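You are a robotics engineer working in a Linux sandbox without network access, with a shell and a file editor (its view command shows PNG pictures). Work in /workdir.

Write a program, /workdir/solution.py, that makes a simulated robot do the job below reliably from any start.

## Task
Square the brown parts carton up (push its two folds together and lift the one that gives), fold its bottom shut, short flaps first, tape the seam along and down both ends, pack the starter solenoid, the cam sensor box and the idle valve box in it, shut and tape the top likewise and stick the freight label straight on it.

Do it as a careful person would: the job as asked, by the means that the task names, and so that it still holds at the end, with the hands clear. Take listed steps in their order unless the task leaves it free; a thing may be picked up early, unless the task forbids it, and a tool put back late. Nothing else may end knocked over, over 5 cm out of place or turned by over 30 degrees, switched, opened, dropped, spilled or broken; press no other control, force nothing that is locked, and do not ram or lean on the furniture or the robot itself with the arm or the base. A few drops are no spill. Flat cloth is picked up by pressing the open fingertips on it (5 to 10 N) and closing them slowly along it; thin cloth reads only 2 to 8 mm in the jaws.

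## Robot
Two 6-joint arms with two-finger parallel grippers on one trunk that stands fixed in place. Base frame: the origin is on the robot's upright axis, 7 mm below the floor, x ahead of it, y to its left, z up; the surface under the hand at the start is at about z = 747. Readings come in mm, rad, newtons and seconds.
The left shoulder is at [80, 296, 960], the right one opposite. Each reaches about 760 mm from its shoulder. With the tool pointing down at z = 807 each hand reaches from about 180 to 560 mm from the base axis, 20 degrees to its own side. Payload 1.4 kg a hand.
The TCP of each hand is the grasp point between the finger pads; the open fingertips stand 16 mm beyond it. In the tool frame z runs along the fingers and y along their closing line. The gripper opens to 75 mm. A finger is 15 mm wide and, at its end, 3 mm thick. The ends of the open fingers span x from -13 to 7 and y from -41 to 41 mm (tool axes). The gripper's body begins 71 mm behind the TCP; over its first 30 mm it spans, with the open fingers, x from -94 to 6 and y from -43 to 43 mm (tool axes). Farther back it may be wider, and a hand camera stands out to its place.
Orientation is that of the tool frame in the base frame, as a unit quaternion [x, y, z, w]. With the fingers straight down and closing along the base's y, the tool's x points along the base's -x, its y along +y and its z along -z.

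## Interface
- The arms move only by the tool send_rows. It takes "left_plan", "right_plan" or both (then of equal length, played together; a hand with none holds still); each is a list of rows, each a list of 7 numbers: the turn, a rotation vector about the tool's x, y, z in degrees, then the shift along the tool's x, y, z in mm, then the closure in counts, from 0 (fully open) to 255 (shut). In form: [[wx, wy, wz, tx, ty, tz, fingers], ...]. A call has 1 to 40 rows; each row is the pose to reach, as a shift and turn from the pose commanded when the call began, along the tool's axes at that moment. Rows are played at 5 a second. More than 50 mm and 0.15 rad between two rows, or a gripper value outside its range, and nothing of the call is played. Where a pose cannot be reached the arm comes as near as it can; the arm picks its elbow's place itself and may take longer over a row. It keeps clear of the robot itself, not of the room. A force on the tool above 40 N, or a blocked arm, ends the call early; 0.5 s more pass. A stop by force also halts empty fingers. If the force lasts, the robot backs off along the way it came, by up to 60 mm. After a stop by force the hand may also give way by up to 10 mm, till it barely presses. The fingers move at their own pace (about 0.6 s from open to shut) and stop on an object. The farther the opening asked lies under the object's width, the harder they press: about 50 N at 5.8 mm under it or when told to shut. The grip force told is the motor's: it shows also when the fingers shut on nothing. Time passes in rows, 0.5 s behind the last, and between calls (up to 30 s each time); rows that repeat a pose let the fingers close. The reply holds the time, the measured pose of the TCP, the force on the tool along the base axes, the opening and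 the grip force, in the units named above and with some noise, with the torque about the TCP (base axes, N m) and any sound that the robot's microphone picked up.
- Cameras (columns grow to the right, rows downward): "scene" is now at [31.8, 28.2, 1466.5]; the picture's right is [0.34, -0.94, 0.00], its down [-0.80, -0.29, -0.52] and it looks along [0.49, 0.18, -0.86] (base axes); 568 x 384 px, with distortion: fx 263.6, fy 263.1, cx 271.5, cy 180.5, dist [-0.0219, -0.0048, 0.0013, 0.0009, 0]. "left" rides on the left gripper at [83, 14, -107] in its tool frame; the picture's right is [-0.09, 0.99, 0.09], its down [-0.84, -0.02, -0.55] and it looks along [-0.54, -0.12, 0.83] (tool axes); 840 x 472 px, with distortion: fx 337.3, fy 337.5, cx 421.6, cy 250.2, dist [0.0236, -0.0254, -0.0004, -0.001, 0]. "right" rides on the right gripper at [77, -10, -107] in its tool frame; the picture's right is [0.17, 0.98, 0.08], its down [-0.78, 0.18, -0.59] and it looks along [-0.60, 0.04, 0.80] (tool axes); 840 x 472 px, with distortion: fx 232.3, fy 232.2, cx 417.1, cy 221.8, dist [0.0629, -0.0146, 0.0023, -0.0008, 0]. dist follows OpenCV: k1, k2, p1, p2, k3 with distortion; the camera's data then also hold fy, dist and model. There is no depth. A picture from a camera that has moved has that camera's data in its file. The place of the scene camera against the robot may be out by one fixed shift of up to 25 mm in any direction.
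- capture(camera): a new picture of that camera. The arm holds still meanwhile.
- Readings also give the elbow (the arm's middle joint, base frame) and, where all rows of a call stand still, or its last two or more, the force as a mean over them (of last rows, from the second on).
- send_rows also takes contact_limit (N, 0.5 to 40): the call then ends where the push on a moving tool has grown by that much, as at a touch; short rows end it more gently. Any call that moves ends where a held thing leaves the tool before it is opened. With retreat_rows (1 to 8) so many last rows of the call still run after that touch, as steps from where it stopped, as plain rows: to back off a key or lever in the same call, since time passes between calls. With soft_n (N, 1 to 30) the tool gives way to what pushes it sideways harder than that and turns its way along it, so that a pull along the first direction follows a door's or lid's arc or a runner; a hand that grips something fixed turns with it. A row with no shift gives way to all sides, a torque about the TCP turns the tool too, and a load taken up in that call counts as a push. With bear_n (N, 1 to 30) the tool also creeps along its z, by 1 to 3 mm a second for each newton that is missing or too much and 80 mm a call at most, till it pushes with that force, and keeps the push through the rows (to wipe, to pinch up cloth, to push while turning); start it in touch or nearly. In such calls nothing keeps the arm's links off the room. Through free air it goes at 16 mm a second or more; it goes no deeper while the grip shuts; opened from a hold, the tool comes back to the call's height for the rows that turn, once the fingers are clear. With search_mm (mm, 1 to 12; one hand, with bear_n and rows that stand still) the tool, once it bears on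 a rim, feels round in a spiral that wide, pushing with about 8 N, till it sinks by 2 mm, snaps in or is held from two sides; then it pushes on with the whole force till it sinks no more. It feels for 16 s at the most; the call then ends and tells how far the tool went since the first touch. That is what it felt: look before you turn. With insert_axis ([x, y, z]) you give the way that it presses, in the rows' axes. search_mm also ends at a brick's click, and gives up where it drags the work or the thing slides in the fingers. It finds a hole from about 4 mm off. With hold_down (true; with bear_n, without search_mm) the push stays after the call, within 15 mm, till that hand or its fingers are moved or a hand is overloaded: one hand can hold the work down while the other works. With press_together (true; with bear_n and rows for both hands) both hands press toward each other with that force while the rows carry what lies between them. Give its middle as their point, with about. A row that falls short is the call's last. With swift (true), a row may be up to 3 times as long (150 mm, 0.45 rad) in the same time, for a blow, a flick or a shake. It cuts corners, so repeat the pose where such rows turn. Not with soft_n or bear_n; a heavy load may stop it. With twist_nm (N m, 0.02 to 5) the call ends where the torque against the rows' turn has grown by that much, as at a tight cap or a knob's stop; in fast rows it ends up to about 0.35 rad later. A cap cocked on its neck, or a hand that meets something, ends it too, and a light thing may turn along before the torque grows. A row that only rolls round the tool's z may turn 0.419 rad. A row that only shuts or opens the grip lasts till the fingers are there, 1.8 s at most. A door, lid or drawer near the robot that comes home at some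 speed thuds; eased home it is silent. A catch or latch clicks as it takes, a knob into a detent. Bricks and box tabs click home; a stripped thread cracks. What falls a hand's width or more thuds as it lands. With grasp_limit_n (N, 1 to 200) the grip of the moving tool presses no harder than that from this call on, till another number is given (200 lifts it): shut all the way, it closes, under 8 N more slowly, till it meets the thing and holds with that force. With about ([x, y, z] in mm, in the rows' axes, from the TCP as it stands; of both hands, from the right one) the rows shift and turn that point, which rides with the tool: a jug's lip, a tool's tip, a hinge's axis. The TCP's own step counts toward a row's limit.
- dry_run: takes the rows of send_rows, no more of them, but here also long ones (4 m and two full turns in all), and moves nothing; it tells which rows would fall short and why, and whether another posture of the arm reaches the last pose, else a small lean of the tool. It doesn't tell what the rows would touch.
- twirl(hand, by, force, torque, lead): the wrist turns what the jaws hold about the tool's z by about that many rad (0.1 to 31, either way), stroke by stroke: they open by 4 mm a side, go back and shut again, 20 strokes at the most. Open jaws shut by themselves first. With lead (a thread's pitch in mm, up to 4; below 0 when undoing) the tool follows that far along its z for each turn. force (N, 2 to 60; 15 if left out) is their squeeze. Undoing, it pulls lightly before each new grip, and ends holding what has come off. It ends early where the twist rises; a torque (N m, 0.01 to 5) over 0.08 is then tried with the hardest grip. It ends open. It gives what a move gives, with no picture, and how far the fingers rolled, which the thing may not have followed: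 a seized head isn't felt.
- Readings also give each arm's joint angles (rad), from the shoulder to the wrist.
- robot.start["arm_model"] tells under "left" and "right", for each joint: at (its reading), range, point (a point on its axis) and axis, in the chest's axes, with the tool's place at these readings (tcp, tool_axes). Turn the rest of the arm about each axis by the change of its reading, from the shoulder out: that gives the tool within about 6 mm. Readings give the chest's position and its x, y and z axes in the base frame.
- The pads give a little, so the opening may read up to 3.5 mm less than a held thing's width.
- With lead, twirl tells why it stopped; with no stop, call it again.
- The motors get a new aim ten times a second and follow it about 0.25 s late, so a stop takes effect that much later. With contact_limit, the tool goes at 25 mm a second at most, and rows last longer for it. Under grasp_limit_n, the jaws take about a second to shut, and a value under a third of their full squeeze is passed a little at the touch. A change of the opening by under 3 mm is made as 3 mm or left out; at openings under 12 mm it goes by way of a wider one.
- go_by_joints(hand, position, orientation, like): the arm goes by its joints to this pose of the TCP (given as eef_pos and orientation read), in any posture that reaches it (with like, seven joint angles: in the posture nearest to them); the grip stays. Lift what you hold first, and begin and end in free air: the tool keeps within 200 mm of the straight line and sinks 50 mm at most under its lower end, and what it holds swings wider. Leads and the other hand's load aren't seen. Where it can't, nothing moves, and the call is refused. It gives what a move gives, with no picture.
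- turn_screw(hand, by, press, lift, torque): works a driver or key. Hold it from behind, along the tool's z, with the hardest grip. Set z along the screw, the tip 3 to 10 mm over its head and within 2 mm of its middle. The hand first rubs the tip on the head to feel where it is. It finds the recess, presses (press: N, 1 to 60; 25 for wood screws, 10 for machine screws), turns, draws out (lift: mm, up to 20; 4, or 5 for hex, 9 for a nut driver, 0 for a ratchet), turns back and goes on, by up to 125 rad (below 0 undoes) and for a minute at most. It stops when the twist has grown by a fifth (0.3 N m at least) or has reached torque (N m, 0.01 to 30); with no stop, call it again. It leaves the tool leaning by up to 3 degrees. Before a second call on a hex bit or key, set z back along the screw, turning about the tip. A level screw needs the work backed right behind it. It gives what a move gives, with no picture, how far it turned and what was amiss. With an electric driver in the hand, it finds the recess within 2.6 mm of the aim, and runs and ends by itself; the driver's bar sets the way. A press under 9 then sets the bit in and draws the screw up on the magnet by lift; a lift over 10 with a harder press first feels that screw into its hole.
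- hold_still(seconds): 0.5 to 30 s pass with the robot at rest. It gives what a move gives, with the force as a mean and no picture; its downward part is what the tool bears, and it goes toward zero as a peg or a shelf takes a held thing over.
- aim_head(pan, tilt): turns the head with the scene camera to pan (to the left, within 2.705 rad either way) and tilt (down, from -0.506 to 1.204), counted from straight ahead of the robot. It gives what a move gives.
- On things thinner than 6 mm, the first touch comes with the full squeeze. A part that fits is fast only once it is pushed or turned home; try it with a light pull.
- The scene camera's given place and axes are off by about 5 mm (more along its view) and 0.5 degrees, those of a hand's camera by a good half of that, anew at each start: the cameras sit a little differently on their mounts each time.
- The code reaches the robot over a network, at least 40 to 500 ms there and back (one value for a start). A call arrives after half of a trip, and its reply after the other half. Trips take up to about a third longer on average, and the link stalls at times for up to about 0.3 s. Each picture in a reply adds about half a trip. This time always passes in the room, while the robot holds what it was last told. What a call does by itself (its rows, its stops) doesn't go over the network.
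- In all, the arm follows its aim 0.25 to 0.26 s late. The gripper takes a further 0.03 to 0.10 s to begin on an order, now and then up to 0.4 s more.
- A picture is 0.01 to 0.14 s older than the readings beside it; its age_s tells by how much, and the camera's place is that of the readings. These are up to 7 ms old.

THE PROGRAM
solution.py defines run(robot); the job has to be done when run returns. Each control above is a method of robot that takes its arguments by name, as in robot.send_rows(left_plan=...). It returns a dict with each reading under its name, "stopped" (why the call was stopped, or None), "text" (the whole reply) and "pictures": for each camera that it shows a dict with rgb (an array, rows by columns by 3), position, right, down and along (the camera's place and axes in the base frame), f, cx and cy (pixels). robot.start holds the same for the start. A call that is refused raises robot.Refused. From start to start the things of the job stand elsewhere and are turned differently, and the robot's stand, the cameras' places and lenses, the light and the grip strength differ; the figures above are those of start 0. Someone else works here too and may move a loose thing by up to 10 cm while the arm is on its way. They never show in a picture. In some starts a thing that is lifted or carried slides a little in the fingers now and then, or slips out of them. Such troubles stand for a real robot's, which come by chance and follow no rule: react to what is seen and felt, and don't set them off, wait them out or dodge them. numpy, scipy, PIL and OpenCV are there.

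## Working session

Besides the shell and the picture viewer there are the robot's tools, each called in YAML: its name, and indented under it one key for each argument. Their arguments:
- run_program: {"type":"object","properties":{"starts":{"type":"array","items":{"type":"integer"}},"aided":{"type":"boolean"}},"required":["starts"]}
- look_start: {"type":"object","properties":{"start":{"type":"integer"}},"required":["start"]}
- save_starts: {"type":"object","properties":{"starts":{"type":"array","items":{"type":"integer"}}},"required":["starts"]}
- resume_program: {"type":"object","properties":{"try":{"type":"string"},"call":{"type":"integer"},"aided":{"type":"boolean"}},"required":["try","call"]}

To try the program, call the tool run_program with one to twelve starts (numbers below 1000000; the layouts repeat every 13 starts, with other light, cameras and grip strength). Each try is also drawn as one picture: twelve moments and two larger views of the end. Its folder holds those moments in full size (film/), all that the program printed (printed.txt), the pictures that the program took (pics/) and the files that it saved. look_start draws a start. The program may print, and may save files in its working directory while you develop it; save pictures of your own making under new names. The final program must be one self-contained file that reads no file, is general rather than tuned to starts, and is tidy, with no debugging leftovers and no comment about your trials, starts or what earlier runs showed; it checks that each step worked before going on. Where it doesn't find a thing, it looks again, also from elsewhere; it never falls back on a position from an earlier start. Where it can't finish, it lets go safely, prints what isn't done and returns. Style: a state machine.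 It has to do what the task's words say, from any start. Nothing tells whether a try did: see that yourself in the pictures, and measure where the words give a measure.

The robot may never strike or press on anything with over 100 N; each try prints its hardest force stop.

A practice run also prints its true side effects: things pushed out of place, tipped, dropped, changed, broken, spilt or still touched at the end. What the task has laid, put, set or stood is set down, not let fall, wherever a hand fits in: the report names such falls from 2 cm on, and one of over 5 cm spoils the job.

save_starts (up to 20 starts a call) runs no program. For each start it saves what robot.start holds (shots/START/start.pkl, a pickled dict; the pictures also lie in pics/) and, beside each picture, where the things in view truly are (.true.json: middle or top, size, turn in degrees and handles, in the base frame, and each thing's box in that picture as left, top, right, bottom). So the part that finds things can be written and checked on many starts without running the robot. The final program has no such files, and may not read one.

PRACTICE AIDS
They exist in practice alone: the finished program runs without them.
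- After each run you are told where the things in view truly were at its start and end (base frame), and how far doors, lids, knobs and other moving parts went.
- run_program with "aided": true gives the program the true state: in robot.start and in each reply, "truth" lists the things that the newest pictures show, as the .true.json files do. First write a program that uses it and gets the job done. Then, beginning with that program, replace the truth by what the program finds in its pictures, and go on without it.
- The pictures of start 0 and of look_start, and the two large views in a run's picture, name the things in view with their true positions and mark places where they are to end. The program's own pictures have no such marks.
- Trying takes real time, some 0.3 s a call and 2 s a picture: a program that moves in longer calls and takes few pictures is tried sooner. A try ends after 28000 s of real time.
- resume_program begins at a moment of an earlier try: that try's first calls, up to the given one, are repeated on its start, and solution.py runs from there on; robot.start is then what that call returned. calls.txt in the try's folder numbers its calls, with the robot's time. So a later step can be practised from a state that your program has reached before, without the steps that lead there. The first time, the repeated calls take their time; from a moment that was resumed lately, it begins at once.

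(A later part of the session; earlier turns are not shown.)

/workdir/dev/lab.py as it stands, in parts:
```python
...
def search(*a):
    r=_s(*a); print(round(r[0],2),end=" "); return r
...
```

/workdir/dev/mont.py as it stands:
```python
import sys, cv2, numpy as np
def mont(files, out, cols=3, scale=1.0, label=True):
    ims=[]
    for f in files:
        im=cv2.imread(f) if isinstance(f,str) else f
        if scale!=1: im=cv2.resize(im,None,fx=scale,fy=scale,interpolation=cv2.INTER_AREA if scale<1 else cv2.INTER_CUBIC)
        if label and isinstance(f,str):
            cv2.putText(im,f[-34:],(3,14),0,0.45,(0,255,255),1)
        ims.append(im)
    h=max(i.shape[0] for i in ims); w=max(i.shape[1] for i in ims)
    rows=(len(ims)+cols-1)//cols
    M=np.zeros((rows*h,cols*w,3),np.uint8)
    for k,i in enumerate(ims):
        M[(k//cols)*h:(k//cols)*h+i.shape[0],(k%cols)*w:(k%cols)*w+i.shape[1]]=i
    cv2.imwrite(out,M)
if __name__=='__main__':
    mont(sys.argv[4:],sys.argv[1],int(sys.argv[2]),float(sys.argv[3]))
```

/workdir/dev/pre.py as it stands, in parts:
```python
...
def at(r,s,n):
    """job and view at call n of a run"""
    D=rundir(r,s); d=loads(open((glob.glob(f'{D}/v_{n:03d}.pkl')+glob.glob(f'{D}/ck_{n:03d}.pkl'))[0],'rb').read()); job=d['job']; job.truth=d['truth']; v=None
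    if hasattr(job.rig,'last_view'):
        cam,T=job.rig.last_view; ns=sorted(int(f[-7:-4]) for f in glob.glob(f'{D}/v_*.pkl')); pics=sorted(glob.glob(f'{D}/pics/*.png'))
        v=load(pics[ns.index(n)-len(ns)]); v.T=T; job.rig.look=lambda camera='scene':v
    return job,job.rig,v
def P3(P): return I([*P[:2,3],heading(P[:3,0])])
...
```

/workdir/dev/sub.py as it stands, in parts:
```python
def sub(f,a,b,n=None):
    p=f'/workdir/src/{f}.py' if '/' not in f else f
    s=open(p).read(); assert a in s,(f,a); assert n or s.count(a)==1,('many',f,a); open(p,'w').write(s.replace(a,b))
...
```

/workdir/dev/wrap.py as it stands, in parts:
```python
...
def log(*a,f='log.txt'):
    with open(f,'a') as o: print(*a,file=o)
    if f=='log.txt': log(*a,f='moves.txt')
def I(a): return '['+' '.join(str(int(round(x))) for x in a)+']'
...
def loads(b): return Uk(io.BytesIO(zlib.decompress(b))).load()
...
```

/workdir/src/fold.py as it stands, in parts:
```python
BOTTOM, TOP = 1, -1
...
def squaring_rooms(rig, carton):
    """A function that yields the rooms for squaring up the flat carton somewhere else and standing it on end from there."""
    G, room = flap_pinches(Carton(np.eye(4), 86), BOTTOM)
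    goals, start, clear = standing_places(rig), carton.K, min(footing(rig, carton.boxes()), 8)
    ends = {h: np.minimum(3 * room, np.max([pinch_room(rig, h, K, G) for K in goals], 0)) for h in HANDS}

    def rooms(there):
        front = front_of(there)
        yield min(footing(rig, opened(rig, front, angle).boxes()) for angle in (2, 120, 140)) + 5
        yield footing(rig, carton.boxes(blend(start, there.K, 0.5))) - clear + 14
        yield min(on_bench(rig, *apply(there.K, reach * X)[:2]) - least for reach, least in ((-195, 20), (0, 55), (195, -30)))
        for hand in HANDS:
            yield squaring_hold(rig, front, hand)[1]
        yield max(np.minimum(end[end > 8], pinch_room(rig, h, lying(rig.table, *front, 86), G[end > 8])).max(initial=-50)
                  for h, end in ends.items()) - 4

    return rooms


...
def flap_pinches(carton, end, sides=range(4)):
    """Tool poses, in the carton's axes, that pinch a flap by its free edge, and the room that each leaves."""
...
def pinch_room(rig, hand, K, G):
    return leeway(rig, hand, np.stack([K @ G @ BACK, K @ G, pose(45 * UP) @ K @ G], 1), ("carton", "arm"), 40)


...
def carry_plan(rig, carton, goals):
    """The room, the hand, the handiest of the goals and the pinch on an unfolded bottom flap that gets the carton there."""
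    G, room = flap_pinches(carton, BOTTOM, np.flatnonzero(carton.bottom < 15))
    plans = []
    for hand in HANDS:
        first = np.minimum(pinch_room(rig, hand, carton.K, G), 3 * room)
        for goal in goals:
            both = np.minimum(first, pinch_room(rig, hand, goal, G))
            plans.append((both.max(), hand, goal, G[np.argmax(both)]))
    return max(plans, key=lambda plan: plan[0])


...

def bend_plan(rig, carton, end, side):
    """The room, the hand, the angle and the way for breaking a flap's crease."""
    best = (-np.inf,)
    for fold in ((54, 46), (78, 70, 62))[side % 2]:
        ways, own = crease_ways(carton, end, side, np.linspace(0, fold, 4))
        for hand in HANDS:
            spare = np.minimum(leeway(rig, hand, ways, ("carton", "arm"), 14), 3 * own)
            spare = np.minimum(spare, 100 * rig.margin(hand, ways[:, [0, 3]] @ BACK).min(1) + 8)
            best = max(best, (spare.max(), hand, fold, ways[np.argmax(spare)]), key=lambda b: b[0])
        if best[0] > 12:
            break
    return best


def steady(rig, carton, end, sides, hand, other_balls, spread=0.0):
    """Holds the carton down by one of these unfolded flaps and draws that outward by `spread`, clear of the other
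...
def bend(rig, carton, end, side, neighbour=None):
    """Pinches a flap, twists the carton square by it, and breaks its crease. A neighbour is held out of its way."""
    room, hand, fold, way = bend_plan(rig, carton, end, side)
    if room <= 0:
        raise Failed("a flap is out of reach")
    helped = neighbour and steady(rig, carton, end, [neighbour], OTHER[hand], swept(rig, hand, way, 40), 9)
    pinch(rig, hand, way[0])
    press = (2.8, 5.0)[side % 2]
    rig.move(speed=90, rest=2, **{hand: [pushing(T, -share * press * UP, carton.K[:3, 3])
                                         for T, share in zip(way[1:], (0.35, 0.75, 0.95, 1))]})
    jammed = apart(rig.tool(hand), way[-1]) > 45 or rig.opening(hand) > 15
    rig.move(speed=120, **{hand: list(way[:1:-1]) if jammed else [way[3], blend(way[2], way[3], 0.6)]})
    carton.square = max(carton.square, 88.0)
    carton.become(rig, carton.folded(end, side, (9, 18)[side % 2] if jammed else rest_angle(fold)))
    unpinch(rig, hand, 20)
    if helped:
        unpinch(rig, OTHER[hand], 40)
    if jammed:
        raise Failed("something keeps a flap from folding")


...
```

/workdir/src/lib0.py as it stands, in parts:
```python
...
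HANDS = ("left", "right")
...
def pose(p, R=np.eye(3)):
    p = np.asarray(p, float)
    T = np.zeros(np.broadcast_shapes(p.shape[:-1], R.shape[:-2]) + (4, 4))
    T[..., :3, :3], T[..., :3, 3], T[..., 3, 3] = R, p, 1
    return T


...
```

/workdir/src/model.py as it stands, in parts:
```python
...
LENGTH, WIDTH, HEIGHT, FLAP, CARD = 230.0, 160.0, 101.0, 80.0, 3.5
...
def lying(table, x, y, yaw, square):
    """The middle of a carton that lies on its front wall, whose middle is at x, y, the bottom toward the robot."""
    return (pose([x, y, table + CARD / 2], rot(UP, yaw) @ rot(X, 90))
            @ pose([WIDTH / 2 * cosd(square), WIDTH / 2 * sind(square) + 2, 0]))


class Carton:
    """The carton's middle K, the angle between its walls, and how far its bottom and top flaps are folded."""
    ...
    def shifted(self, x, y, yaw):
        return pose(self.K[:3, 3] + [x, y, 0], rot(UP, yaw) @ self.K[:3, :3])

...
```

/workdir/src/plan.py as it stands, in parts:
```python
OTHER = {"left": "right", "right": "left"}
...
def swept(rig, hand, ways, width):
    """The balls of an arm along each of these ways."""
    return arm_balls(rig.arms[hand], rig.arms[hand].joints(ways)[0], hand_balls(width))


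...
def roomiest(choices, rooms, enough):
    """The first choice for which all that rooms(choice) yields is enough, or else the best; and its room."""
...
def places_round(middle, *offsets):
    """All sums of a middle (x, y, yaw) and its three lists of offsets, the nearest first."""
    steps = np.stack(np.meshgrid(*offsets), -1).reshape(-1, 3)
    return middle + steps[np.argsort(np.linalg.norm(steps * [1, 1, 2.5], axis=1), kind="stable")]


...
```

```bash
cd /workdir && cat dev/dry.py dev/stands.py dev/pre.py dev/sum.sh dev/f.sh dev/sub.py
```

```text
"""dry run on an ideal robot"""
WRAP=1
exec(open('/workdir/dev/pre.py').read())
class Fake:
    class Refused(Exception): pass
    def __init__(s,rig):
        s.rig=rig; s.start={}; s.o={h:75 for h in HANDS}; s.rows=0; s.g={h:0 for h in HANDS}
        for h,a in rig.arms.items(): a.command=fk(h,PARK[h]); a.lead=np.zeros(6); a.grip=0
        s.T={h:a.command for h,a in rig.arms.items()}; rig.reading=s.rep()
    def rep(s,**k):
        r=dict(stopped=None,text='heard: rip, snap',clock=s.rows/5); T={h:fk(h,ik(h,s.T[h])[0]-s.rig.arms[h].lead) for h in HANDS}
        for h in HANDS: r.update({h+'_eef_pos':T[h][:3,3],h+'_orientation':Rot.from_matrix(T[h][:3,:3]).as_quat(),h+'_ft_force':[0,0,0],h+'_opening':s.o[h]})
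        return r
    def send_rows(s,**k):
        B={}; rig=s.rig; who=caller(5)
        for h in HANDS:
            T0=s.T[h]; Q=[]
            for r in k.get(h+'_plan',[]):
                T=T0@small_pose(np.r_[r[3:6],r[:3]]); D=inv(s.T[h])@T
                assert np.linalg.norm(D[:3,3])<50 and np.linalg.norm(rotvec(D[:3,:3]))<.15,'row too long'
                s.T[h]=T; Q.append(ik(h,T)[0])
                if r[6]!=s.g[h]:
                    s.g[h]=r[6]; s.o[h]=max(75*(1-r[6]/255),2.6 if '<pinch' in who else 21.8 if 'lift_gun' in who else min(JOB.parts,key=lambda p:np.linalg.norm((p.P-T)[:3,3])).size[1]-2 if 'fetch' in who else 0)
            a=rig.arms[h]; B[h]=arm_balls(a,np.array(Q or [ik(h,T0)[0]])-a.lead,np.vstack([hand_balls(s.o[h]),a.held]))
            if Q:
                for n,b in rig.room.items():
                    g=box_gap(B[h],b).min()
                    if g<1 and n not in ('carton','bench') and not (n=='gun' and '_gun' in who) and not ('fetch' in who or 'let_go' in who): log('## near',n,h,round(g),who)
        g=ball_gap(B['left'],B['right']).min()
        if g<20: log('## arms',round(g),who)
        s.rows+=3+len(k.get('left_plan') or k['right_plan']); return s.rep()
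class SPY: n=0; truth={}
def _relook(rig,c,*o): park(rig); c.become(rig,c); return 0
def _reach(rig,hand,T,grip): travel(rig,hand,T,grip,rest=0)
_pres=Thing.presence; _fp=Feeder.paint; _survey=survey; _lk=Rig.look
for s in map(int,sys.argv[1:]):
    os.makedirs(f'/tmp/dry{s}',exist_ok=True); os.chdir(f'/tmp/dry{s}'); os.system('rm -f *'); Thing.presence=_pres; Feeder.paint=_fp; survey=_survey; Rig.look=_lk
    JOB=world(s); SPY=JOB.rig.robot=Spy(Fake(JOB.rig)); JOB.TRIES=1
    relook=_relook; reach_for_carton=_reach; Thing.confirm=lambda *a:None; grasp_seen=lambda r,t,G:G; Thing.presence=lambda *a:0; Feeder.paint=lambda *a:0; _sv=survey; survey=lambda r:(0,0,0); Rig.look=lambda *a:None; Job.find=lambda *a:None; checkpoint=lambda *a:None
    seen_label=lambda r,c:seam(c)@pose(37*Y); Job.put_gun_back=lambda j:"done"; seam_gapes=lambda *a:False; upper_brightness=lambda r,c:c.K[2,2]
    try: JOB.run()
    except Exception: print(traceback.format_exc()[-600:])
    print(s,JOB.state,SPY.n,SPY.r.rows/5,'s'); sys.stdout.flush(); os.system("grep -E '^##|^!!' log.txt | head -8")
exec(open('/workdir/dev/pre.py').read())
import re
out=[]
for r in map(int,sys.argv[1:]):
  for D in sorted(glob.glob(f'runs/{r:03d}_start*')):
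    s=int(D.split('start')[1]); M=open(D+'/moves.txt').read()
    m=re.search(r'^(\d+) carry.*?pinch<carry (\w)\[([-\d ]*)\].*?\d+  seen \d \[[-\d ]*\] d (\[[-\d ]*\]) (\d+)[^|]*\| (W=\d+)?',M,re.S|re.M)
    if not m: continue
    job=loads(open(f'{D}/ck_{int(m[1]):03d}.pkl','rb').read())['job']; c=job.carton; rig=job.rig
    p=apply(inv(c.K),vec(*map(int,m[3].split())))
    goals=standing_places(rig); rooms=[]
    if p[0]>105:
      for side in range(4):
        G,room=flap_pinches(c,BOTTOM,[side])
        rooms.append(max(np.minimum(np.minimum(pinch_room(rig,h,c.K,G),3*room),pinch_room(rig,h,g,G)).max() for h in HANDS for g in goals))
    out.append((round(p[0]/40),f"{s%13}:{s} {m[2]}{I(p[:2])} {m[5]} {m[6] or ''} {I(rooms) if rooms else ''}"))
print(' | '.join(o for _,o in sorted(out)))
import os,json,glob,sys,time
for _f in ['src/'+m for m in 'lib0 vis0 rig calib model plan see find fold tape turn pack top label job'.split()]: exec(compile(open(f'/workdir/{_f}.py').read(),f'/workdir/{_f}.py','exec'))
_w=open('/workdir/dev/wrap.py').read()
exec(compile(_w if 'WRAP' in globals() else _w.split("@around(Rig,'play')")[0],'/workdir/dev/wrap.py','exec'))
sys.path.insert(0,'/workdir/dev')
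from mont import mont
LAY=pickle.load(open('/workdir/dev/lay.pkl','rb')); LS=[0,1,2,3,4,5,6,7,9,10,11,12]
def load(f):
    d=json.load(open(f[:-4]+'.json')); d['rgb']=cv2.imread(f)[...,::-1]; return View(d)
def loadsnap(f):
    v=View.__new__(View); v.__dict__.update(pickle.load(open(f[:-4]+'.pkl','rb'))); v.rgb=cv2.imread(f)[...,::-1].copy(); return v
def overlay(view,solids,scale=2,col=(0,255,255),im=None):
    if im is None: im=cv2.resize(view.rgb[...,::-1],None,fx=scale,fy=scale,interpolation=cv2.INTER_CUBIC)
    for p in view.project(np.concatenate(solids)[:,0]): cv2.circle(im,tuple(np.round((p+.5)*scale-.5).astype(int).tolist()),int(scale>2),col,-1)
    return im
def world(s):
    """job with things found from the data run 078"""
    d=pickle.load(open(f'/workdir/runs/078_start{s}/ck_cal.pkl','rb'))
    class R: start=pickle.load(open('/workdir/shots/8/start.pkl','rb')); Refused=KeyboardInterrupt
    job=Job(R); rig=job.rig
    for h in HANDS: rig.arms[h].__dict__.update(d['rig']['arms'][h])
    for k in ('reading','scene_error','table'): setattr(rig,k,d['rig'][k])
    rig.room=fixtures(rig.table)
    p=np.concatenate(pickle.load(open('/workdir/dev/inl.pkl','rb'))[s]); p=p[cKDTree(p).query_ball_point(p,35,return_length=True)>=5][:,:2]+rig.scene_error[:2]; rig.outline=cv2.convexHull(p.astype(np.float32))
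    v=loadsnap(glob.glob(f'/workdir/runs/078_start{s}/s_*_m.png')[0]); rig.look=lambda camera='scene':v
    job.state=job.find_things(); del rig.look
    return job
def rundir(r,s=None): return sorted(glob.glob(f'/workdir/runs/{r:03d}_start{"*" if s is None else s}'))[0]
def at(r,s,n):
    """job and view at call n of a run"""
    D=rundir(r,s); d=loads(open((glob.glob(f'{D}/v_{n:03d}.pkl')+glob.glob(f'{D}/ck_{n:03d}.pkl'))[0],'rb').read()); job=d['job']; job.truth=d['truth']; v=None
    if hasattr(job.rig,'last_view'):
        cam,T=job.rig.last_view; ns=sorted(int(f[-7:-4]) for f in glob.glob(f'{D}/v_*.pkl')); pics=sorted(glob.glob(f'{D}/pics/*.png'))
        v=load(pics[ns.index(n)-len(ns)]); v.T=T; job.rig.look=lambda camera='scene':v
    return job,job.rig,v
def P3(P): return I([*P[:2,3],heading(P[:3,0])])
_world=world
def world(s): return loads(open('/workdir/runs/079_start8/ck_046.pkl','rb').read())['job'] if s==8 else _world(s)
for d in runs/$1_start*; do echo "-- ${d##*start}"; grep -E '^!!|^NOTE|^END|CRASH' $d/log.txt | grep -v 'left the tool @ check_arrival<tuck' | sed 's/a move ended early, //; s/check_arrival<//' | cut -c1-190 | head -${2:-8}; done
f () 
{ 
    awk -v a=$2 -v b=$3 '{n=$1; if(n=="!!"||n=="=="||n=="NOTE")n=$2; if(n+0>=a&&n+0<=b)print}' runs/$1/moves.txt | cut -c1-170
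}
def sub(f,a,b,n=None):
    p=f'/workdir/src/{f}.py' if '/' not in f else f
    s=open(p).read(); assert a in s,(f,a); assert n or s.count(a)==1,('many',f,a); open(p,'w').write(s.replace(a,b))
def between(f,a,b,new):
    p=f'/workdir/src/{f}.py' if '/' not in f else f
    s=open(p).read(); i=s.index(a); j=s.index(b,i+1) if b else len(s); open(p,'w').write(s[:i]+new+s[j:])
```

```bash
cd /workdir && cat src/model.py src/plan.py
```

```text
FINGER_BALLS = np.array([[-1, 1, 12, 4], [2, 2, 2, 5], [-10, 2, 2, 5], [-20, 3, -8, 5], [0, 4, -14, 7], [-16, 5, -20, 7],
                         [-32, 5, -22, 6], [-2, 8, -35, 9], [-25, 8, -37, 10], [-48, 8, -39, 9], [-5, 12, -54, 12],
                         [-35, 12, -55, 12], [-62, 12, -56, 12], [-88, 12, -59, 10]], float)
BODY_BALLS = np.array([[x, y, -76, 17] for x in (-10, -44, -78) for y in (-35, 0, 35)]
                      + [[-44, 0, z, 30] for z in (-105, -140, -175)]
                      + [[x, 0, -126, 9] for x in (0, 20, 40, 60)] + [[86, 0, -122, 24]], float)
TIP, RIDGE, BACK = vec(-1, 0, 16), vec(-53, 0, -27), pose(-45 * UP)
LENGTH, WIDTH, HEIGHT, FLAP, CARD = 230.0, 160.0, 101.0, 80.0, 3.5


def hand_balls(width):
    """Balls (x, y, z, radius in the tool's axes) that fill out a hand opened to `width`."""
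    finger = FINGER_BALLS + [0, width / 2, 0, 0]
    return np.vstack([finger, finger * [1, -1, 1, 1], BODY_BALLS])


def behind_tips():
    balls = hand_balls(0.0)
    return balls[balls[:, 2] < -5]


def moved(T, balls):
    centres = balls[:, :3] @ np.swapaxes(T[..., :3, :3], -1, -2) + T[..., None, :3, 3]
    return np.concatenate([centres, np.broadcast_to(balls[:, 3:], centres.shape[:-1] + (1,))], -1)


def arm_balls(arm, q, tool_balls):
    """Balls round an arm and its hand, in the base frame, for one posture or many."""
    shoulder, elbow, pitch, wrist, axis, T = links(arm.hand, q + np.radians(arm.error[:6]))
    centres = [elbow + s * (pitch - elbow) for s in np.linspace(0, 1, 6)]
    over = np.cross(pitch - elbow, np.cross(pitch - wrist, axis)) / WRIST
    centres += [elbow + s * (pitch - elbow) + 0.24 * (1 - s) * over for s in (0.27, 0.48)]
    centres += [(shoulder + elbow) / 2, wrist + 62 * axis]
    base = arm.base(arm.error)
    centres = apply(base, np.stack(centres, -2))
    radii = np.broadcast_to(vec(60, 65, 58, 50, 42, 42, 57, 44, 48, 40)[:, None], centres.shape[:-1] + (1,))
    return np.concatenate([np.concatenate([centres, radii], -1), moved(base @ T, tool_balls)], -2)


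def box_gap(balls, boxes):
    """The least distance between each set of balls and a list of boxes (pose, size)."""
    gap = np.full(balls.shape[:-2], 1e3)
    for T, size in boxes:
        d = np.abs(apply(inv(T), balls[..., :3])) - np.asarray(size) / 2
        d = np.sqrt((np.maximum(d, 0) ** 2).sum(-1)) + np.minimum(d.max(-1), 0)
        gap = np.minimum(gap, (d - balls[..., 3]).min(-1))
    return gap


def ball_gap(balls, others):
    a, b = balls[..., :3], others[..., :3]
    squares = (a * a).sum(-1)[..., None] + (b * b).sum(-1)[..., None, :] - 2 * a @ np.swapaxes(b, -1, -2)
    return (np.sqrt(np.maximum(squares, 0)) - balls[..., 3:] - others[..., None, :, 3]).min((-1, -2))


def wall(K, side, square=90.0):
    """A wall's middle, x pointing out of it. Sides 0 to 3: right end, back, left end, front."""
    across = WIDTH / 2 * vec(cosd(square), sind(square), 0)
    place = (LENGTH / 2 * X, across + 2 * Y, -LENGTH / 2 * X, -across - 2 * Y)[side]
    return K @ pose(place, rot(UP, 90 * side + (0 if side % 2 else square - 90)))


def hinge(K, side, end=1, square=90.0):
    """A flap's hinge: x points out of the wall, z along the unfolded flap."""
    return wall(K, side, square) @ turn(X, 90 - 90 * end) @ pose([0, 0, HEIGHT / 2 - (0 if side % 2 else CARD)])


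def carton_boxes(K, upper=(0, 0, 0, 0), lower=(0, 0, 0, 0), square=90.0):
    """The walls and flaps of the carton about its middle K (x along the seam), the flaps folded by those angles."""
    boxes = [(wall(K, side, square), (CARD, (WIDTH, LENGTH)[side % 2], HEIGHT)) for side in range(4)]
    return boxes + [(hinge(K, side, end, square) @ turn(Y, -angles[side]) @ pose([0, 0, FLAP / 2]),
                     (CARD, (WIDTH, LENGTH)[side % 2] - 6, FLAP))
                    for end, angles in ((1, upper), (-1, lower)) for side in range(4) if angles[side] is not None]


def lying(table, x, y, yaw, square):
    """The middle of a carton that lies on its front wall, whose middle is at x, y, the bottom toward the robot."""
    return (pose([x, y, table + CARD / 2], rot(UP, yaw) @ rot(X, 90))
            @ pose([WIDTH / 2 * cosd(square), WIDTH / 2 * sind(square) + 2, 0]))


class Carton:
    """The carton's middle K, the angle between its walls, and how far its bottom and top flaps are folded."""

    def __init__(self, K, square=90.0, bottom=(0, 0, 0, 0), top=(0, 0, 0, 0)):
        self.K, self.square, self.bottom, self.top = K, square, np.array(bottom, float), np.array(top, float)

    def boxes(self, K=None):
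        return carton_boxes(self.K if K is None else K, self.bottom, self.top, self.square)

    def shifted(self, x, y, yaw):
        return pose(self.K[:3, 3] + [x, y, 0], rot(UP, yaw) @ self.K[:3, :3])

    def placed(self, x, y, yaw):
        """Its pose at x, y, turned the short way till its seam runs along yaw."""
        return self.shifted(x - self.K[0, 3], y - self.K[1, 3], wrap(yaw - heading(self.K[:3, 0]), 180))

    def at(self, K):
        return Carton(K, self.square, self.bottom, self.top)

    def become(self, rig, other):
        vars(self).update(vars(other))
        rig.room["carton"] = self.boxes()

    def flaps(self, end):
        return self.bottom if end > 0 else self.top

    def folded(self, end, side, angle):
        other = self.at(self.K)
        other.flaps(end)[side] = angle
        return other


def outline_balls(boxes, radius=4.0):
    points = np.concatenate(box_edges(boxes))[::4, 0]
    return np.column_stack([points, np.full(len(points), radius)])
OTHER = {"left": "right", "right": "left"}
ASIDE = (rot(UP, np.arange(0, 360, 2))[:, None] @ rot(Y, (0, 15, 30, 50)) @ X).reshape(-1, 3).T


def fixtures(table):
    """The bench, the robot's own shelf and mast, and the room on the left in which the rack stands, as boxes."""
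    return {"bench": [(pose([600, 0, table - 100]), (1200, 2400, 200))],
            "robot": [(pose([-50, 0, 800]), (400, 824, 204)), (pose([-20, 0, 1200]), (140, 140, 700))],
            "rack": [(pose([0, 760, 1000]), (960, 400, 2000)), (pose([0, 660, 1000]), (270, 400, 2000))]}


def tool_balls(arm, width=None):
    return np.vstack([hand_balls(75 * (1 - arm.grip / 255) if width is None else width), arm.held])


def clearance(rig, hand, q, skip=(), width=None):
    """How far the arm, at each of the postures q, stays from each thing in the room and from the other arm."""
    arm, other = rig.arms[hand], rig.arms[OTHER[hand]]
    balls = arm_balls(arm, q, tool_balls(arm, width))
    gaps = [box_gap(balls, boxes) for name, boxes in rig.room.items() if name not in skip]
    if "arm" not in skip:
        gaps.append(ball_gap(balls, arm_balls(other, rig.joints(other.hand), tool_balls(other))))
    return np.stack(gaps, -1)


def leeway(rig, hand, ways, skip=(), width=None):
    """For each way (a series of tool poses) the least room to spare: mm of clearance, or 0.01 rad in a joint."""
    q, margin = rig.arms[hand].joints(ways)
    for posture in rig.arms[hand].shunned:
        margin = np.minimum(margin, 3 * np.abs(q - posture).max(-1) - 0.3)
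    spare = 100 * margin.min(-1)
    good = np.flatnonzero(spare > 0)
    for part in np.array_split(good, 1 + len(good) * q.shape[1] // 1500):
        if len(part):
            spare[part] = np.minimum(spare[part], clearance(rig, hand, q[part], skip, width).min((-1, -2)))
    return spare


def handiest(rig, ways, width, room, complaint, liking=0.0, hands=HANDS, skip=("carton", "arm")):
    """The hand and the way that leave most room, no way counting for more than its own `room`."""
    spare = np.array([np.minimum(leeway(rig, hand, ways, skip, width), room) for hand in hands])
    if spare.max() <= 0:
        raise Failed(complaint)
    hand, way = np.unravel_index(np.argmax(np.where(spare > 0, spare + liking, -1e9)), spare.shape)
    return hands[hand], ways[way]


def swept(rig, hand, ways, width):
    """The balls of an arm along each of these ways."""
    return arm_balls(rig.arms[hand], rig.arms[hand].joints(ways)[0], hand_balls(width))


def route(rig, hand, goal, skip, width):
    """Postures that lead the arm to `goal` clear of the room: straight if it can, else by one or two detours."""
    start, chance = rig.joints(hand), np.random.default_rng(0)
    ends = clearance(rig, hand, np.array([start, goal]), skip, width)

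    def clear(q, berth):
        wanted = (ends - 3 + berth * np.abs(q[:, None] - [start, goal]).max(2, keepdims=True)).min(1)
        if berth < 10:
            wanted = wanted.min(1, keepdims=True)
        return (clearance(rig, hand, q, skip, width) >= np.minimum(wanted, berth)).all(1)

    def free(a, b, berth):
        q = np.linspace(a, b, 8 + int(25 * np.abs(b - a).max()))
        return clear(q[3::5], berth).all() and clear(q, berth).all()

    def length(*way):
        return np.linalg.norm(np.diff([start, *way, goal], axis=0), axis=1).sum()

    for berth, count in ((22, 150), (20, 500), (14, 500), (8, 800)):
        if free(start, goal, berth):
            return [goal]
        stops = start + chance.choice([0, 0.3, 0.5, 0.7, 1, 0, 1], (count, 1)) * (goal - start)
        stops += chance.uniform(0.1, 0.8, (count, 1)) * (0.6 * chance.normal(size=(count, 6)) - vec(0, 1, 0, 0, 0, 0))
        stops = np.clip(stops, JOINT_LO + 0.15, JOINT_HI - 0.15)
        firsts, lasts = [], []
        for q in sorted(stops[clear(stops, berth)], key=length):
            first, last = free(start, q, berth), free(q, goal, berth)
            if first and last:
                return [q, goal]
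            firsts, lasts = firsts + [q] * int(first), lasts + [q] * int(last)
        pairs = [(a, b) for a in firsts for b in lasts]
        for a, b in sorted((pairs[k] for k in chance.permutation(len(pairs))[:600]), key=lambda pair: length(*pair)):
            if free(a, b, berth):
                return [a, b, goal]
    raise Failed(f"the {hand} arm finds no clear way")


def travel(rig, hand, goal, grip=None, skip=(), rest=1):
    """Takes a hand through free air to a tool pose or a posture."""
    arm = rig.arms[hand]
    if goal.ndim == 2:
        goal, margin = arm.joints(goal)
        if margin < -0.03:
            raise Failed(f"a pose is out of the {hand} hand's reach")
    grip = arm.grip if grip is None else grip
    way = route(rig, hand, goal, skip, 75 * (1 - grip / 255))
    rig.swing(rest=rest, grips={hand: grip}, **{hand: way})


def descend(rig, hand, T):
    """Lowers an open hand on to a thing."""
    rig.move(speed=55, rest=2, **{hand: [pose(45 * UP) @ T, T]})
    if (rig.tool(hand) - T)[2, 3] > 14:
        rig.arms[hand].shun(T)
        rig.move(**{hand: pose(60 * UP) @ T})
        raise Failed(f"something is in the {hand} hand's way")


def park(rig, *hands):
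    for hand in hands or HANDS:
        if np.abs(rig.joints(hand) - PARK[hand]).max() > 0.1:
            travel(rig, hand, PARK[hand])
        if rig.arms[hand].adrift:
            rig.anchor(hand)


def footing(rig, boxes, skip=("carton",)):
    """How far these boxes, as one body, stay beside or above everything on the bench."""
    own = (corners(boxes) @ ASIDE).max(0)
    return min(((corners([box]) @ ASIDE).min(0) - own).max()
               for name, others in rig.room.items() if name not in ("bench", *skip) for box in others)


def roomiest(choices, rooms, enough):
    """The first choice for which all that rooms(choice) yields is enough, or else the best; and its room."""
    best = (-np.inf, None)
    for choice in choices:
        least = np.inf
        for room in rooms(choice):
            least = min(least, room)
            if least <= best[0]:
                break
        else:
            best = (least, choice)
        if best[0] >= enough:
            break
    return best[1], best[0]


def places_round(middle, *offsets):
    """All sums of a middle (x, y, yaw) and its three lists of offsets, the nearest first."""
    steps = np.stack(np.meshgrid(*offsets), -1).reshape(-1, 3)
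    return middle + steps[np.argsort(np.linalg.norm(steps * [1, 1, 2.5], axis=1), kind="stable")]


def attitudes(direction, spread, step=12.0, rolls=20):
    """Tool attitudes, at every roll, whose fingers point within `spread` degrees of a direction."""
    R = frame(direction, np.cross(direction, [0.31, 0.17, 0.9]) + 1e-3 * Y)
    leans = [rot(rot(UP, a) @ X, lean) for lean in np.arange(0, spread + 1e-6, step)
             for a in np.linspace(0, 360, max(1, round(360 * sind(lean) / step)), endpoint=False)]
    return (R @ np.array(leans)[:, None] @ rot(UP, np.arange(0, 360, rolls))).reshape(-1, 3, 3)


def back_off(rig, hand):
    """Draws a hand out of wherever it is, by the first way that the arm can go."""
    T, homeward = rig.tool(hand), unit((fk(hand, PARK[hand]) - rig.tool(hand))[:3, 3])
    for first in (-45 * T[:3, 2], 30 * UP, 30 * homeward):
        for then in (50 * UP, 25 * UP + 25 * homeward, 0 * UP):
            way = np.array([T, pose(first) @ T, pose(first + then) @ T])
            gaps = box_gap(swept(rig, hand, way, rig.opening(hand)), rig.room["robot"])
            if rig.margin(hand, way).min() > -0.02 and first[2] > -5 and gaps.min() > min(gaps[0] - 2, 15):
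                with suppress(Failed):
                    rig.move(speed=80, **{hand: list(way)})
                return
```

```bash
cd /workdir && cat > /tmp/e.py <<'E'
exec(open('/workdir/dev/sub.py').read())
sub('fold',"G, room = flap_pinches(Carton(np.eye(4), 86), BOTTOM)\n","G, room = flap_pinches(Carton(np.eye(4), 86), BOTTOM, [2])\n")
sub('fold',"""        yield max(np.minimum(end[end > 8], pinch_room(rig, h, lying(rig.table, *front, 86), G[end > 8])).max(initial=-50)
                  for h, end in ends.items()) - 4
""","""        pushed = lying(rig.table, *front, 86) @ pose(-30 * X)
        yield max(np.minimum(end[end > 8], pinch_room(rig, h, pushed, G[end > 8])).max(initial=-50) for h, end in ends.items())
""")
sub('fold','''    """The room, the hand, the handiest of the goals and the pinch on an unfolded bottom flap that gets the carton there."""
    G, room = flap_pinches(carton, BOTTOM, np.flatnonzero(carton.bottom < 15))
    plans = []
''','''    """The room, the hand, the handiest of the goals and the pinch on an unfolded bottom flap that gets the carton there.
    A lying carton sags when it is lifted by its right end, so that is the last choice."""
    G, room = flap_pinches(carton, BOTTOM, np.flatnonzero(carton.bottom < 15))
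    worth, plans = np.where((G[:, 0, 3] > LENGTH / 2 - 15) & (carton.K[2, 2] < 0.5), 0.05, 1), []
''')
sub('fold',"both = np.minimum(first, pinch_room(rig, hand, goal, G))\n","both = np.minimum(first, pinch_room(rig, hand, goal, G))\n            both = np.minimum(both, worth * both)\n")
sub('fold','def bend_plan(rig, carton, end, side):','def bend_plan(rig, carton, end, side, hands=HANDS):')
sub('fold',"""np.linspace(0, fold, 4))
        for hand in HANDS:""","""np.linspace(0, fold, 4))
        for hand in hands:""")
sub('fold',"""    helped = neighbour and steady(rig, carton, end, [neighbour], OTHER[hand], swept(rig, hand, way, 40), 9)
""","""    helped = neighbour and steady(rig, carton, end, [neighbour], OTHER[hand], swept(rig, hand, way, 40), 9)
    if neighbour and not helped:
        room, *swapped = bend_plan(rig, carton, end, side, [OTHER[hand]])
        helped = room > 0 and steady(rig, carton, end, [neighbour], hand, swept(rig, OTHER[hand], swapped[-1], 40), 9)
        hand, fold, way = swapped if helped else (hand, fold, way)
""")
E
python3 /tmp/e.py && grep -n "bend_plan\|carry_plan" src/*.py && cat runs/108_start114/log.txt | head -50 | cut -c1-170
```

```text
src/fold.py:174:def carry_plan(rig, carton, goals):
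src/fold.py:190:    room, hand, goal, G = carry_plan(rig, carton, goals)
src/fold.py:226:def bend_plan(rig, carton, end, side, hands=HANDS):
src/fold.py:258:    room, hand, fold, way = bend_plan(rig, carton, end, side)
src/fold.py:263:        room, *swapped = bend_plan(rig, carton, end, side, [OTHER[hand]])
src/job.py:107:            self.settle(drag, lambda there: (footing(rig, there.boxes()) - clear, carry_plan(rig, there, goals)[0]),
src/tape.py:236:            yield bend_plan(rig, carton, end, side)[0] + 3
src/top.py:60:            yield bend_plan(rig, carton, TOP, side)[0]
== 0 calibrate 0 0 s cpu 1
== 45 find_things 0 86 s cpu 11
46  locate leaflet [668 -20 -9] 1.0 0.23 T[761 -23 876 -93 0]
46  locate gun [517 -402 -40] 1.0 0.91 T[536 -399 772 -41 0]
46  locate feeder [473 385 8] 1.0 0.73 T[487 390 819 -82 0]
46  locate idle valve box [322 356 16] 0.98 0.79 T[336 362 768 -166 0]
46  locate cam sensor box [267 235 118] 1.0 0.86 T[281 241 763 118 0]
46  locate starter solenoid [390 233 -20] 0.97 0.76 T[401 238 767 -20 0]
== 46 make_room 0 86 s cpu 14
46  place gun_stand [430 -570 32] 22
46 move_gun [430 -570 32]
48  confirm gun [517 -402 -40] [518 -404 -41] 1.0 0.71 T[536 -399 772 -41 0]
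56  seen 0 [368 -73 -108] d [0 0 0] 2 [0 0 0 0] [88] |  |[407 10 745] y-108 t0
== 56 square 0 110 s cpu 14
56  place settle [408 -93 -108] 19
56 drag [408 -93 -108]
64  seen 0 [409 -92 -108] d [1 1 0] 2 [0 0 0 0] [96] |  |[448 -9 745] y-108 t0
64 square_up
77  seen 0 [447 18 -110] d [12 31 -2] 89 [0 0 0 0] [28 25 21 23 97 99] | W=88  |[463 26 745] y-110 t0
== 77 stand 0 171 s cpu 19
77 carry [440 -110 90] [440 -110 105]
88  seen 0 [472 -98 114] d [32 12 24] 77 [0 0 0 0] [48 47] | W=78  |[569 -79 875] y112 t90
== 88 fold_bottom_short 0 199 s cpu 24
88 bend 1 0
!! 96 something keeps a flap from folding @ bend<bend_short<fold_bottom_short<step
== 96 fold_bottom_short 1 224 s cpu 24
101  seen 0 [493 -108 115] d [21 -9 2] 87 [18 0 0 0] [73 74] | W=88  |[584 -71 875] y115 t90
101 tuck 0 1
101 steady 1
101 steady 1
!! 109 a pose is out of the left hand's reach @ tuck<fold_bottom_short<step<run
== 109 fold_bottom_short 2 252 s cpu 25
117  seen 0 [497 -117 113] d [4 -9 -3] 87 [18 0 0 0] [96 99] |  |[591 -85 875] y111 t90
117 tuck 0 0
117 steady 1
!! 125 a pose is out of the left hand's reach @ tuck<fold_bottom_short<step<run
== 125 fold_bottom_short 3 289 s cpu 26
133  seen 0 [500 -124 109] d [2 -8 -4] 87 [18 0 0 0] [93 93] |  |[595 -98 875] y107 t90
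133 tuck 0 1
133 steady 1
133 steady 1
!! 141 a pose is out of the left hand's reach @ tuck<fold_bottom_short<step<run
== 141 fold_bottom_short 4 326 s cpu 27
149  seen 0 [507 -136 104] d [7 -12 -5] 88 [18 0 0 0] [90 90] |  |[603 -114 875] y103 t90
149 tuck 0 0
149 steady 1
!! 157 a pose is out of the left hand's reach @ tuck<fold_bottom_short<step<run
== 157 fold_bottom_short 5 363 s cpu 28
165  seen 0 [514 -149 101] d [7 -13 -3] 88 [18 0 0 0] [92 90] |  |[611 -130 875] y100 t90
165 tuck 0 1
```

```bash
cd /workdir && cat > /tmp/sq.py <<'E'
exec(open('/workdir/dev/pre.py').read())
import re
for D in sorted(glob.glob('runs/108_start*'))+sorted(glob.glob('runs/105_start*'))[:3]:
    L=open(D+'/log.txt').read()
    n=int(re.search(r'^== (\d+) square 0',L,re.M)[1])
    job=loads(open(f'{D}/ck_{n:03d}.pkl','rb').read())['job']; c=job.carton; rig=job.rig
    t=time.time()
    rooms=squaring_rooms(rig,c)
    shifts = places_round(np.zeros(3), range(-100, 101, 20), range(-140, 101, 20), range(-40, 41, 8))
    goal,best=roomiest([c.shifted(*s) for s in shifts],lambda K:rooms(c.at(K)),16)
    old=re.findall(r'place settle (\[.*?\] -?\d+)',L[L.index('square 0'):L.index('square_up')])
    s=int(D.split('start')[1])
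    print(s%13,s,P3(c.K),I(list(rooms(c))),'->',P3(goal),I(list(rooms(c.at(goal)))),'old',old,round(time.time()-t))
E
python3 /tmp/sq.py
```

```text
6 110 [459 -180 -112] [6 68 94 -7 22 38] -> [439 -220 -112] [24 47 76 16 22 38] old ['[439 -220 -112] 16'] 1
7 111 [478 -215 -112] [-8 39 173 0 22 15] -> [418 -275 -120] [20 42 88 17 22 35] old ['[418 -275 -120] 17'] 3
8 112 [385 -199 -96] [12 66 79 11 22 0] -> [365 -239 -112] [27 41 43 22 21 31] old ['[365 -239 -112] 21'] 2
9 113 [378 -220 -95] [16 50 114 22 22 -4] -> [378 -240 -103] [29 42 114 22 22 16] old ['[378 -260 -111] 19'] 0
10 114 [368 -73 -108] [14 41 94 22 6 1] -> [388 -113 -108] [41 51 108 22 22 17] old ['[408 -93 -108] 19'] 1
11 115 [404 -205 -91] [26 69 60 22 22 4] -> [404 -225 -107] [23 47 62 22 22 24] old ['[404 -225 -107] 18'] 1
12 116 [410 -176 -92] [-3 53 115 -8 22 11] -> [390 -236 -100] [21 60 87 18 22 19] old ['[410 -236 -116] 20'] 2
0 117 [445 -80 -106] [-11 70 125 -4 21 7] -> [425 -140 -106] [29 96 105 16 22 25] old ['[425 -140 -106] 16'] 1
1 118 [473 -243 -120] [-12 25 163 7 22 28] -> [413 -223 -104] [26 34 118 18 22 21] old ['[413 -223 -104] 17'] 1
2 119 [334 -185 -109] [3 14 -25 22 14 4] -> [414 -205 -93] [20 51 58 22 19 12] old ['[394 -225 -125] 12', '[394 -225 -125] 12'] 5
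3 120 [476 -93 -85] [-38 14 207 -11 22 -1] -> [436 -173 -101] [20 42 162 18 22 22] old ['[436 -173 -101] 18'] 3
4 121 [477 -211 -74] [-3 44 76 13 22 -29] -> [397 -251 -114] [12 40 31 19 22 39] old ['[397 -251 -114] 12', '[397 -251 -114] 12'] 9
9 100 [384 -218 -94] [16 50 119 22 22 0] -> [384 -238 -102] [17 32 118 22 22 22] old ['[364 -258 -110] 19'] 0
10 101 [369 -70 -107] [14 43 98 22 8 2] -> [389 -110 -107] [42 53 112 22 22 18] old ['[409 -90 -107] 19', '[409 -110 -107] 19'] 1
11 102 [407 -208 -90] [24 66 45 22 22 3] -> [407 -228 -106] [19 45 45 22 22 23] old ['[407 -228 -106] 19'] 1
```

```bash
cd /workdir && ./mk runs/108_start114/ck_056.pkl UNTIL=fold_bottom_long TRIES=6
```

```text
(no output)
```

resume_program:
  try: "108_start114"
  call: 56
  aided: true

```text
start 114: the program ran to its end; ended at 336 s after 91 calls; force stops 0; side effects: none; picture: runs/111_start114/film.png
truly, at the start (base frame, mm): brown parts carton middle [407.0, 10.0, 745.0], turned -108.0 degrees; starter solenoid middle [401.0, 238.0, 767.0], turned -20.0 degrees; brown parts carton inside top [364.0, 24.0, 827.0], turned -108.0 degrees; cam sensor box middle [281.0, 241.0, 763.0], turned 118.0 degrees; idle valve box middle [336.0, 362.0, 768.0], turned -166.0 degrees; freight label middle [487.0, 390.0, 819.0], turned -82.0 degrees; brown parts carton back bottom flap middle [271.0, -114.0, 755.0], turned to 0.0 degrees (shut 90.0, open 0.0); brown parts carton front bottom flap middle [320.0, 38.0, 745.0], turned to 0.0 degrees (shut 90.0, open 0.0); brown parts carton left bottom flap middle [334.0, 70.0, 752.0], turned to 0.0 degrees (shut 90.0, open 0.0); brown parts carton back wall middle [358.0, -142.0, 755.0], turned to 178.0 degrees (shut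 90.0, open 0.0); brown parts carton left wall middle [417.0, 43.0, 752.0], turned to 2.0 degrees (shut 90.0, open 0.0); brown parts carton back top flap middle [444.0, -170.0, 755.0], turned to 0.0 degrees (shut 90.0, open 0.0); brown parts carton front top flap middle [494.0, -18.0, 745.0], turned to 0.0 degrees (shut 90.0, open 0.0); brown parts carton left top flap middle [501.0, 16.0, 752.0], turned to 0.0 degrees (shut 90.0, open 0.0); label feeder middle [512.0, 394.0, 781.0], turned -82.0 degrees
truly, at the end (base frame, mm): brown parts carton middle [538.0, -87.0, 875.0], turned 100.0 degrees; starter solenoid middle [401.0, 238.0, 767.0], turned -20.0 degrees; brown parts carton inside top [458.0, -101.0, 920.0], turned 100.0 degrees; cam sensor box middle [281.0, 241.0, 763.0], turned 118.0 degrees; idle valve box middle [336.0, 362.0, 768.0], turned -166.0 degrees; freight label middle [487.0, 390.0, 819.0], turned -82.0 degrees; label feeder middle [512.0, 394.0, 781.0], turned -82.0 degrees; red tape gun middle [451.0, -561.0, 772.0], turned 31.0 degrees; brown parts carton right wall middle [436.0, 17.0, 875.0], turned to 87.6 degrees (shut 90.0, open 0.0)
truly, parts that move: brown parts carton back bottom flap turns from 90 (shut) to 0 (open) degrees: 0 at the start, -2.9 to 1.8 on the way, -0.5 at the end; brown parts carton front bottom flap turns from 90 (shut) to 0 (open) degrees: 0 at the start, 0 to 0 on the way, 0 at the end; brown parts carton left bottom flap turns from 90 (shut) to 0 (open) degrees: 0 at the start, -5.6 to 156.8 on the way, 96 at the end; brown parts carton back wall turns from 90 (shut) to 0 (open) degrees: 178 at the start, 45 to 178 on the way, 92.4 at the end; brown parts carton left wall turns from 90 (shut) to 0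 (open) degrees: 2 at the start, 2 to 135 on the way, 87.6 at the end; brown parts carton back top flap turns from 90 (shut) to 0 (open) degrees: 0 at the start, 0 to 1.4 on the way, 1 at the end; brown parts carton front top flap turns from 90 (shut) to 0 (open) degrees: 0 at the start, 0 to 1.8 on the way, 1.4 at the end; brown parts carton left top flap turns from 90 (shut) to 0 (open) degrees: 0 at the start, 0 to 5.6 on the way, 1.2 at the end
```

```bash
cd /workdir && cat runs/111_start114/log.txt | cut -c1-170; ./mk runs/108_start114/ck_088.pkl UNTIL=fold_bottom_long TRIES=6
```

```text
57  seen 0 [368 -73 -108] d [0 0 0] 2 [0 0 0 0] [89] |  |[407 10 745] y-108 t0
== 57 square 0 110 s cpu 1
57  place settle [388 -113 -108] 17
57 drag [388 -113 -108]
65  seen 0 [388 -111 -108] d [0 2 -1] 2 [0 0 0 0] [90] |  |[427 -29 745] y-108 t0
65 square_up
78  seen 0 [422 3 -105] d [8 35 3] 87 [0 0 0 0] [19 20 21 20 99 99] | W=87  |[440 13 745] y-105 t0
== 78 stand 0 170 s cpu 5
78 carry [440 -110 90] [440 -110 105]
89  seen 0 [429 -109 95] d [-11 1 5] 82 [0 0 0 0] [0 0] | W=83  |[526 -105 875] y95 t90
== 89 fold_bottom_short 0 210 s cpu 18
89 bend 1 0
99  seen 0 [441 -110 99] d [12 -1 4] 85 [26 0 0 0] [93 93] | W=85 rb=25 |[538 -99 875] y98 t90
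99 tuck 0 0
99 steady 1
118  seen 0 [444 -109 98] d [3 1 -1] 87 [88 0 0 0] [93 90] | W=88  |[541 -97 875] y96 t90
118 bend 1 2
128  seen 0 [441 -106 100] d [-3 4 3] 87 [88 0 25 0] [76 78] | W=88  |[538 -90 875] y99 t90
128 tuck 2 0
128 steady 1
147  seen 0 [441 -104 101] d [0 2 1] 87 [88 0 88 0] [95 93] | W=88  |[538 -87 875] y100 t90
END 147 fold_bottom_long 336 s cpu 22
```

resume_program:
  try: "108_start114"
  call: 88
  aided: true

```text
start 114: the program ran to its end; ended at 388 s after 85 calls; force stops 0; side effects: none; picture: runs/112_start114/film.png
truly, at the start (base frame, mm): brown parts carton middle [407.0, 10.0, 745.0], turned -108.0 degrees; starter solenoid middle [401.0, 238.0, 767.0], turned -20.0 degrees; brown parts carton inside top [364.0, 24.0, 827.0], turned -108.0 degrees; cam sensor box middle [281.0, 241.0, 763.0], turned 118.0 degrees; idle valve box middle [336.0, 362.0, 768.0], turned -166.0 degrees; freight label middle [487.0, 390.0, 819.0], turned -82.0 degrees; brown parts carton back bottom flap middle [271.0, -114.0, 755.0], turned to 0.0 degrees (shut 90.0, open 0.0); brown parts carton front bottom flap middle [320.0, 38.0, 745.0], turned to 0.0 degrees (shut 90.0, open 0.0); brown parts carton left bottom flap middle [334.0, 70.0, 752.0], turned to 0.0 degrees (shut 90.0, open 0.0); brown parts carton back wall middle [358.0, -142.0, 755.0], turned to 178.0 degrees (shut 90.0, open 0.0); brown parts carton left wall middle [417.0, 43.0, 752.0], turned to 2.0 degrees (shut 90.0, open 0.0); brown parts carton back top flap middle [444.0, -170.0, 755.0], turned to 0.0 degrees (shut 90.0, open 0.0); brown parts carton front top flap middle [494.0, -18.0, 745.0], turned to 0.0 degrees (shut 90.0, open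 0.0); brown parts carton left top flap middle [501.0, 16.0, 752.0], turned to 0.0 degrees (shut 90.0, open 0.0); label feeder middle [512.0, 394.0, 781.0], turned -82.0 degrees
truly, at the end (base frame, mm): brown parts carton middle [524.0, -131.0, 875.0], turned 86.0 degrees; starter solenoid middle [401.0, 238.0, 767.0], turned -20.0 degrees; cam sensor box middle [281.0, 241.0, 763.0], turned 118.0 degrees; idle valve box middle [336.0, 362.0, 768.0], turned -166.0 degrees; freight label middle [487.0, 390.0, 819.0], turned -82.0 degrees; brown parts carton right bottom flap middle [450.0, -11.0, 962.0], turned to 1.5 degrees (shut 90.0, open 0.0); brown parts carton back bottom flap middle [372.0, -124.0, 965.0], turned to 16.5 degrees (shut 90.0, open 0.0); brown parts carton right wall middle [450.0, -10.0, 875.0], turned to 90.9 degrees (shut 90.0, open 0.0); brown parts carton front bottom flap middle [525.0, -131.0, 966.0], turned to -1.4 degrees (shut 90.0, open 0.0); brown parts carton back wall middle [360.0, -123.0, 875.0], turned to 89.1 degrees (shut 90.0, open 0.0); brown parts carton left bottom flap middle [435.0, -244.0, 962.0], turned to -1.3 degrees (shut 90.0, open 0.0); brown parts carton right top flap middle [450.0, -10.0, 788.0], turned to -0.0 degrees (shut 90.0, open 0.0); brown parts carton back top flap middle [363.0, -123.0, 784.0], turned to 3.7 degrees (shut 90.0, open 0.0); brown parts carton left wall middle [435.0, -243.0, 875.0], turned to 90.9 degrees (shut 90.0, open 0.0); label feeder middle [512.0, 394.0, 781.0], turned -82.0 degrees; brown parts carton front top flap middle [524.0, -131.0, 784.0], turned to -0.3 degrees (shut 90.0, open 0.0)
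truly, parts that move: brown parts carton back bottom flap turns from 90 (shut) to 0 (open) degrees: 0 at the start, 0 to 19.9 on the way, 16.5 at the end; brown parts carton front bottom flap turns from 90 (shut) to 0 (open) degrees: 0 at the start, -2.6 to 0.7 on the way, -1.4 at the end; brown parts carton left bottom flap turns from 90 (shut) to 0 (open) degrees: 0 at the start, -6.9 to 0.4 on the way, -1.3 at the end; brown parts carton back wall turns from 90 (shut) to 0 (open) degrees: 178 at the start, 63 to 178 on the way, 89.1 at the end; brown parts carton left wall turns from 90 (shut) to 0 (open) degrees: 2 at the start, 2 to 117 on the way, 90.9 at the end; brown parts carton back top flap turns from 90 (shut) to 0 (open) degrees: 0 at the start, 0 to 15.7 on the way, 3.7 at the end; brown parts carton front top flap turns from 90 (shut) to 0 (open) degrees: 0 at the start, -4.7 to 1.4 on the way, -0.3 at the end; brown parts carton left top flap turns from 90 (shut) to 0 (open) degrees: 0 at the start, -1.2 to 0 on the way, -1.2 at the end
Trouble in folding the short bottom flaps: something keeps a flap from folding.
Trouble in folding the short bottom flaps: something keeps a flap from folding.
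Trouble in folding the short bottom flaps: something keeps a flap from folding.
Trouble in folding the short bottom flaps: something keeps a flap from folding.
Trouble in folding the short bottom flaps: something keeps a flap from folding.
Trouble in folding the short bottom flaps: something keeps a flap from folding.
```

```bash
cd /workdir && cat runs/112_start114/log.txt | cut -c1-170
```

```text
89  seen 0 [471 -98 113] d [-1 0 -1] 77 [0 0 0 0] [87] | W=78  |[569 -79 875] y112 t90
== 89 fold_bottom_short 0 199 s cpu 1
89 bend 1 0
!! 97 something keeps a flap from folding @ bend<bend_short<fold_bottom_short<step
== 97 fold_bottom_short 1 220 s cpu 1
102  seen 0 [492 -107 115] d [21 -9 2] 87 [9 0 0 0] [77 77] | W=88  |[583 -70 875] y114 t90
102 bend 1 0
102 steady 1
!! 110 something keeps a flap from folding @ bend<bend_short<fold_bottom_short<step
== 110 fold_bottom_short 2 250 s cpu 2
115  seen 0 [495 -127 105] d [2 -20 -10] 92 [9 0 0 0] [75 82] |  |[588 -97 875] y105 t90
115 bend 1 0
115 steady 1
!! 123 something keeps a flap from folding @ bend<bend_short<fold_bottom_short<step
== 123 fold_bottom_short 3 281 s cpu 3
128  seen 0 [470 -153 98] d [-25 -25 -8] 91 [9 0 0 0] [80 78] |  |[567 -135 875] y97 t90
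128 bend 1 0
128 steady 1
!! 136 something keeps a flap from folding @ bend<bend_short<fold_bottom_short<step
== 136 fold_bottom_short 4 311 s cpu 4
141  seen 0 [474 -174 92] d [3 -21 -6] 92 [9 0 0 0] [78 79] |  |[570 -163 875] y91 t90
141 bend 1 0
141 steady 1
!! 149 something keeps a flap from folding @ bend<bend_short<fold_bottom_short<step
== 149 fold_bottom_short 5 340 s cpu 5
154  seen 0 [471 -197 86] d [-3 -23 -5] 91 [9 0 0 0] [88 89] | W=90  |[566 -196 875] y86 t90
154 carry [440 -110 90] [440 -110 105]
165  seen 0 [433 -111 93] d [-7 -1 3] 88 [9 0 0 0] [0 0] | W=88  |[530 -102 875] y93 t90
165 bend 1 0
165 steady 1
165 steady 1
!! 173 something keeps a flap from folding @ bend<bend_short<fold_bottom_short<step
END 173 fold_bottom_short 388 s cpu 7
```

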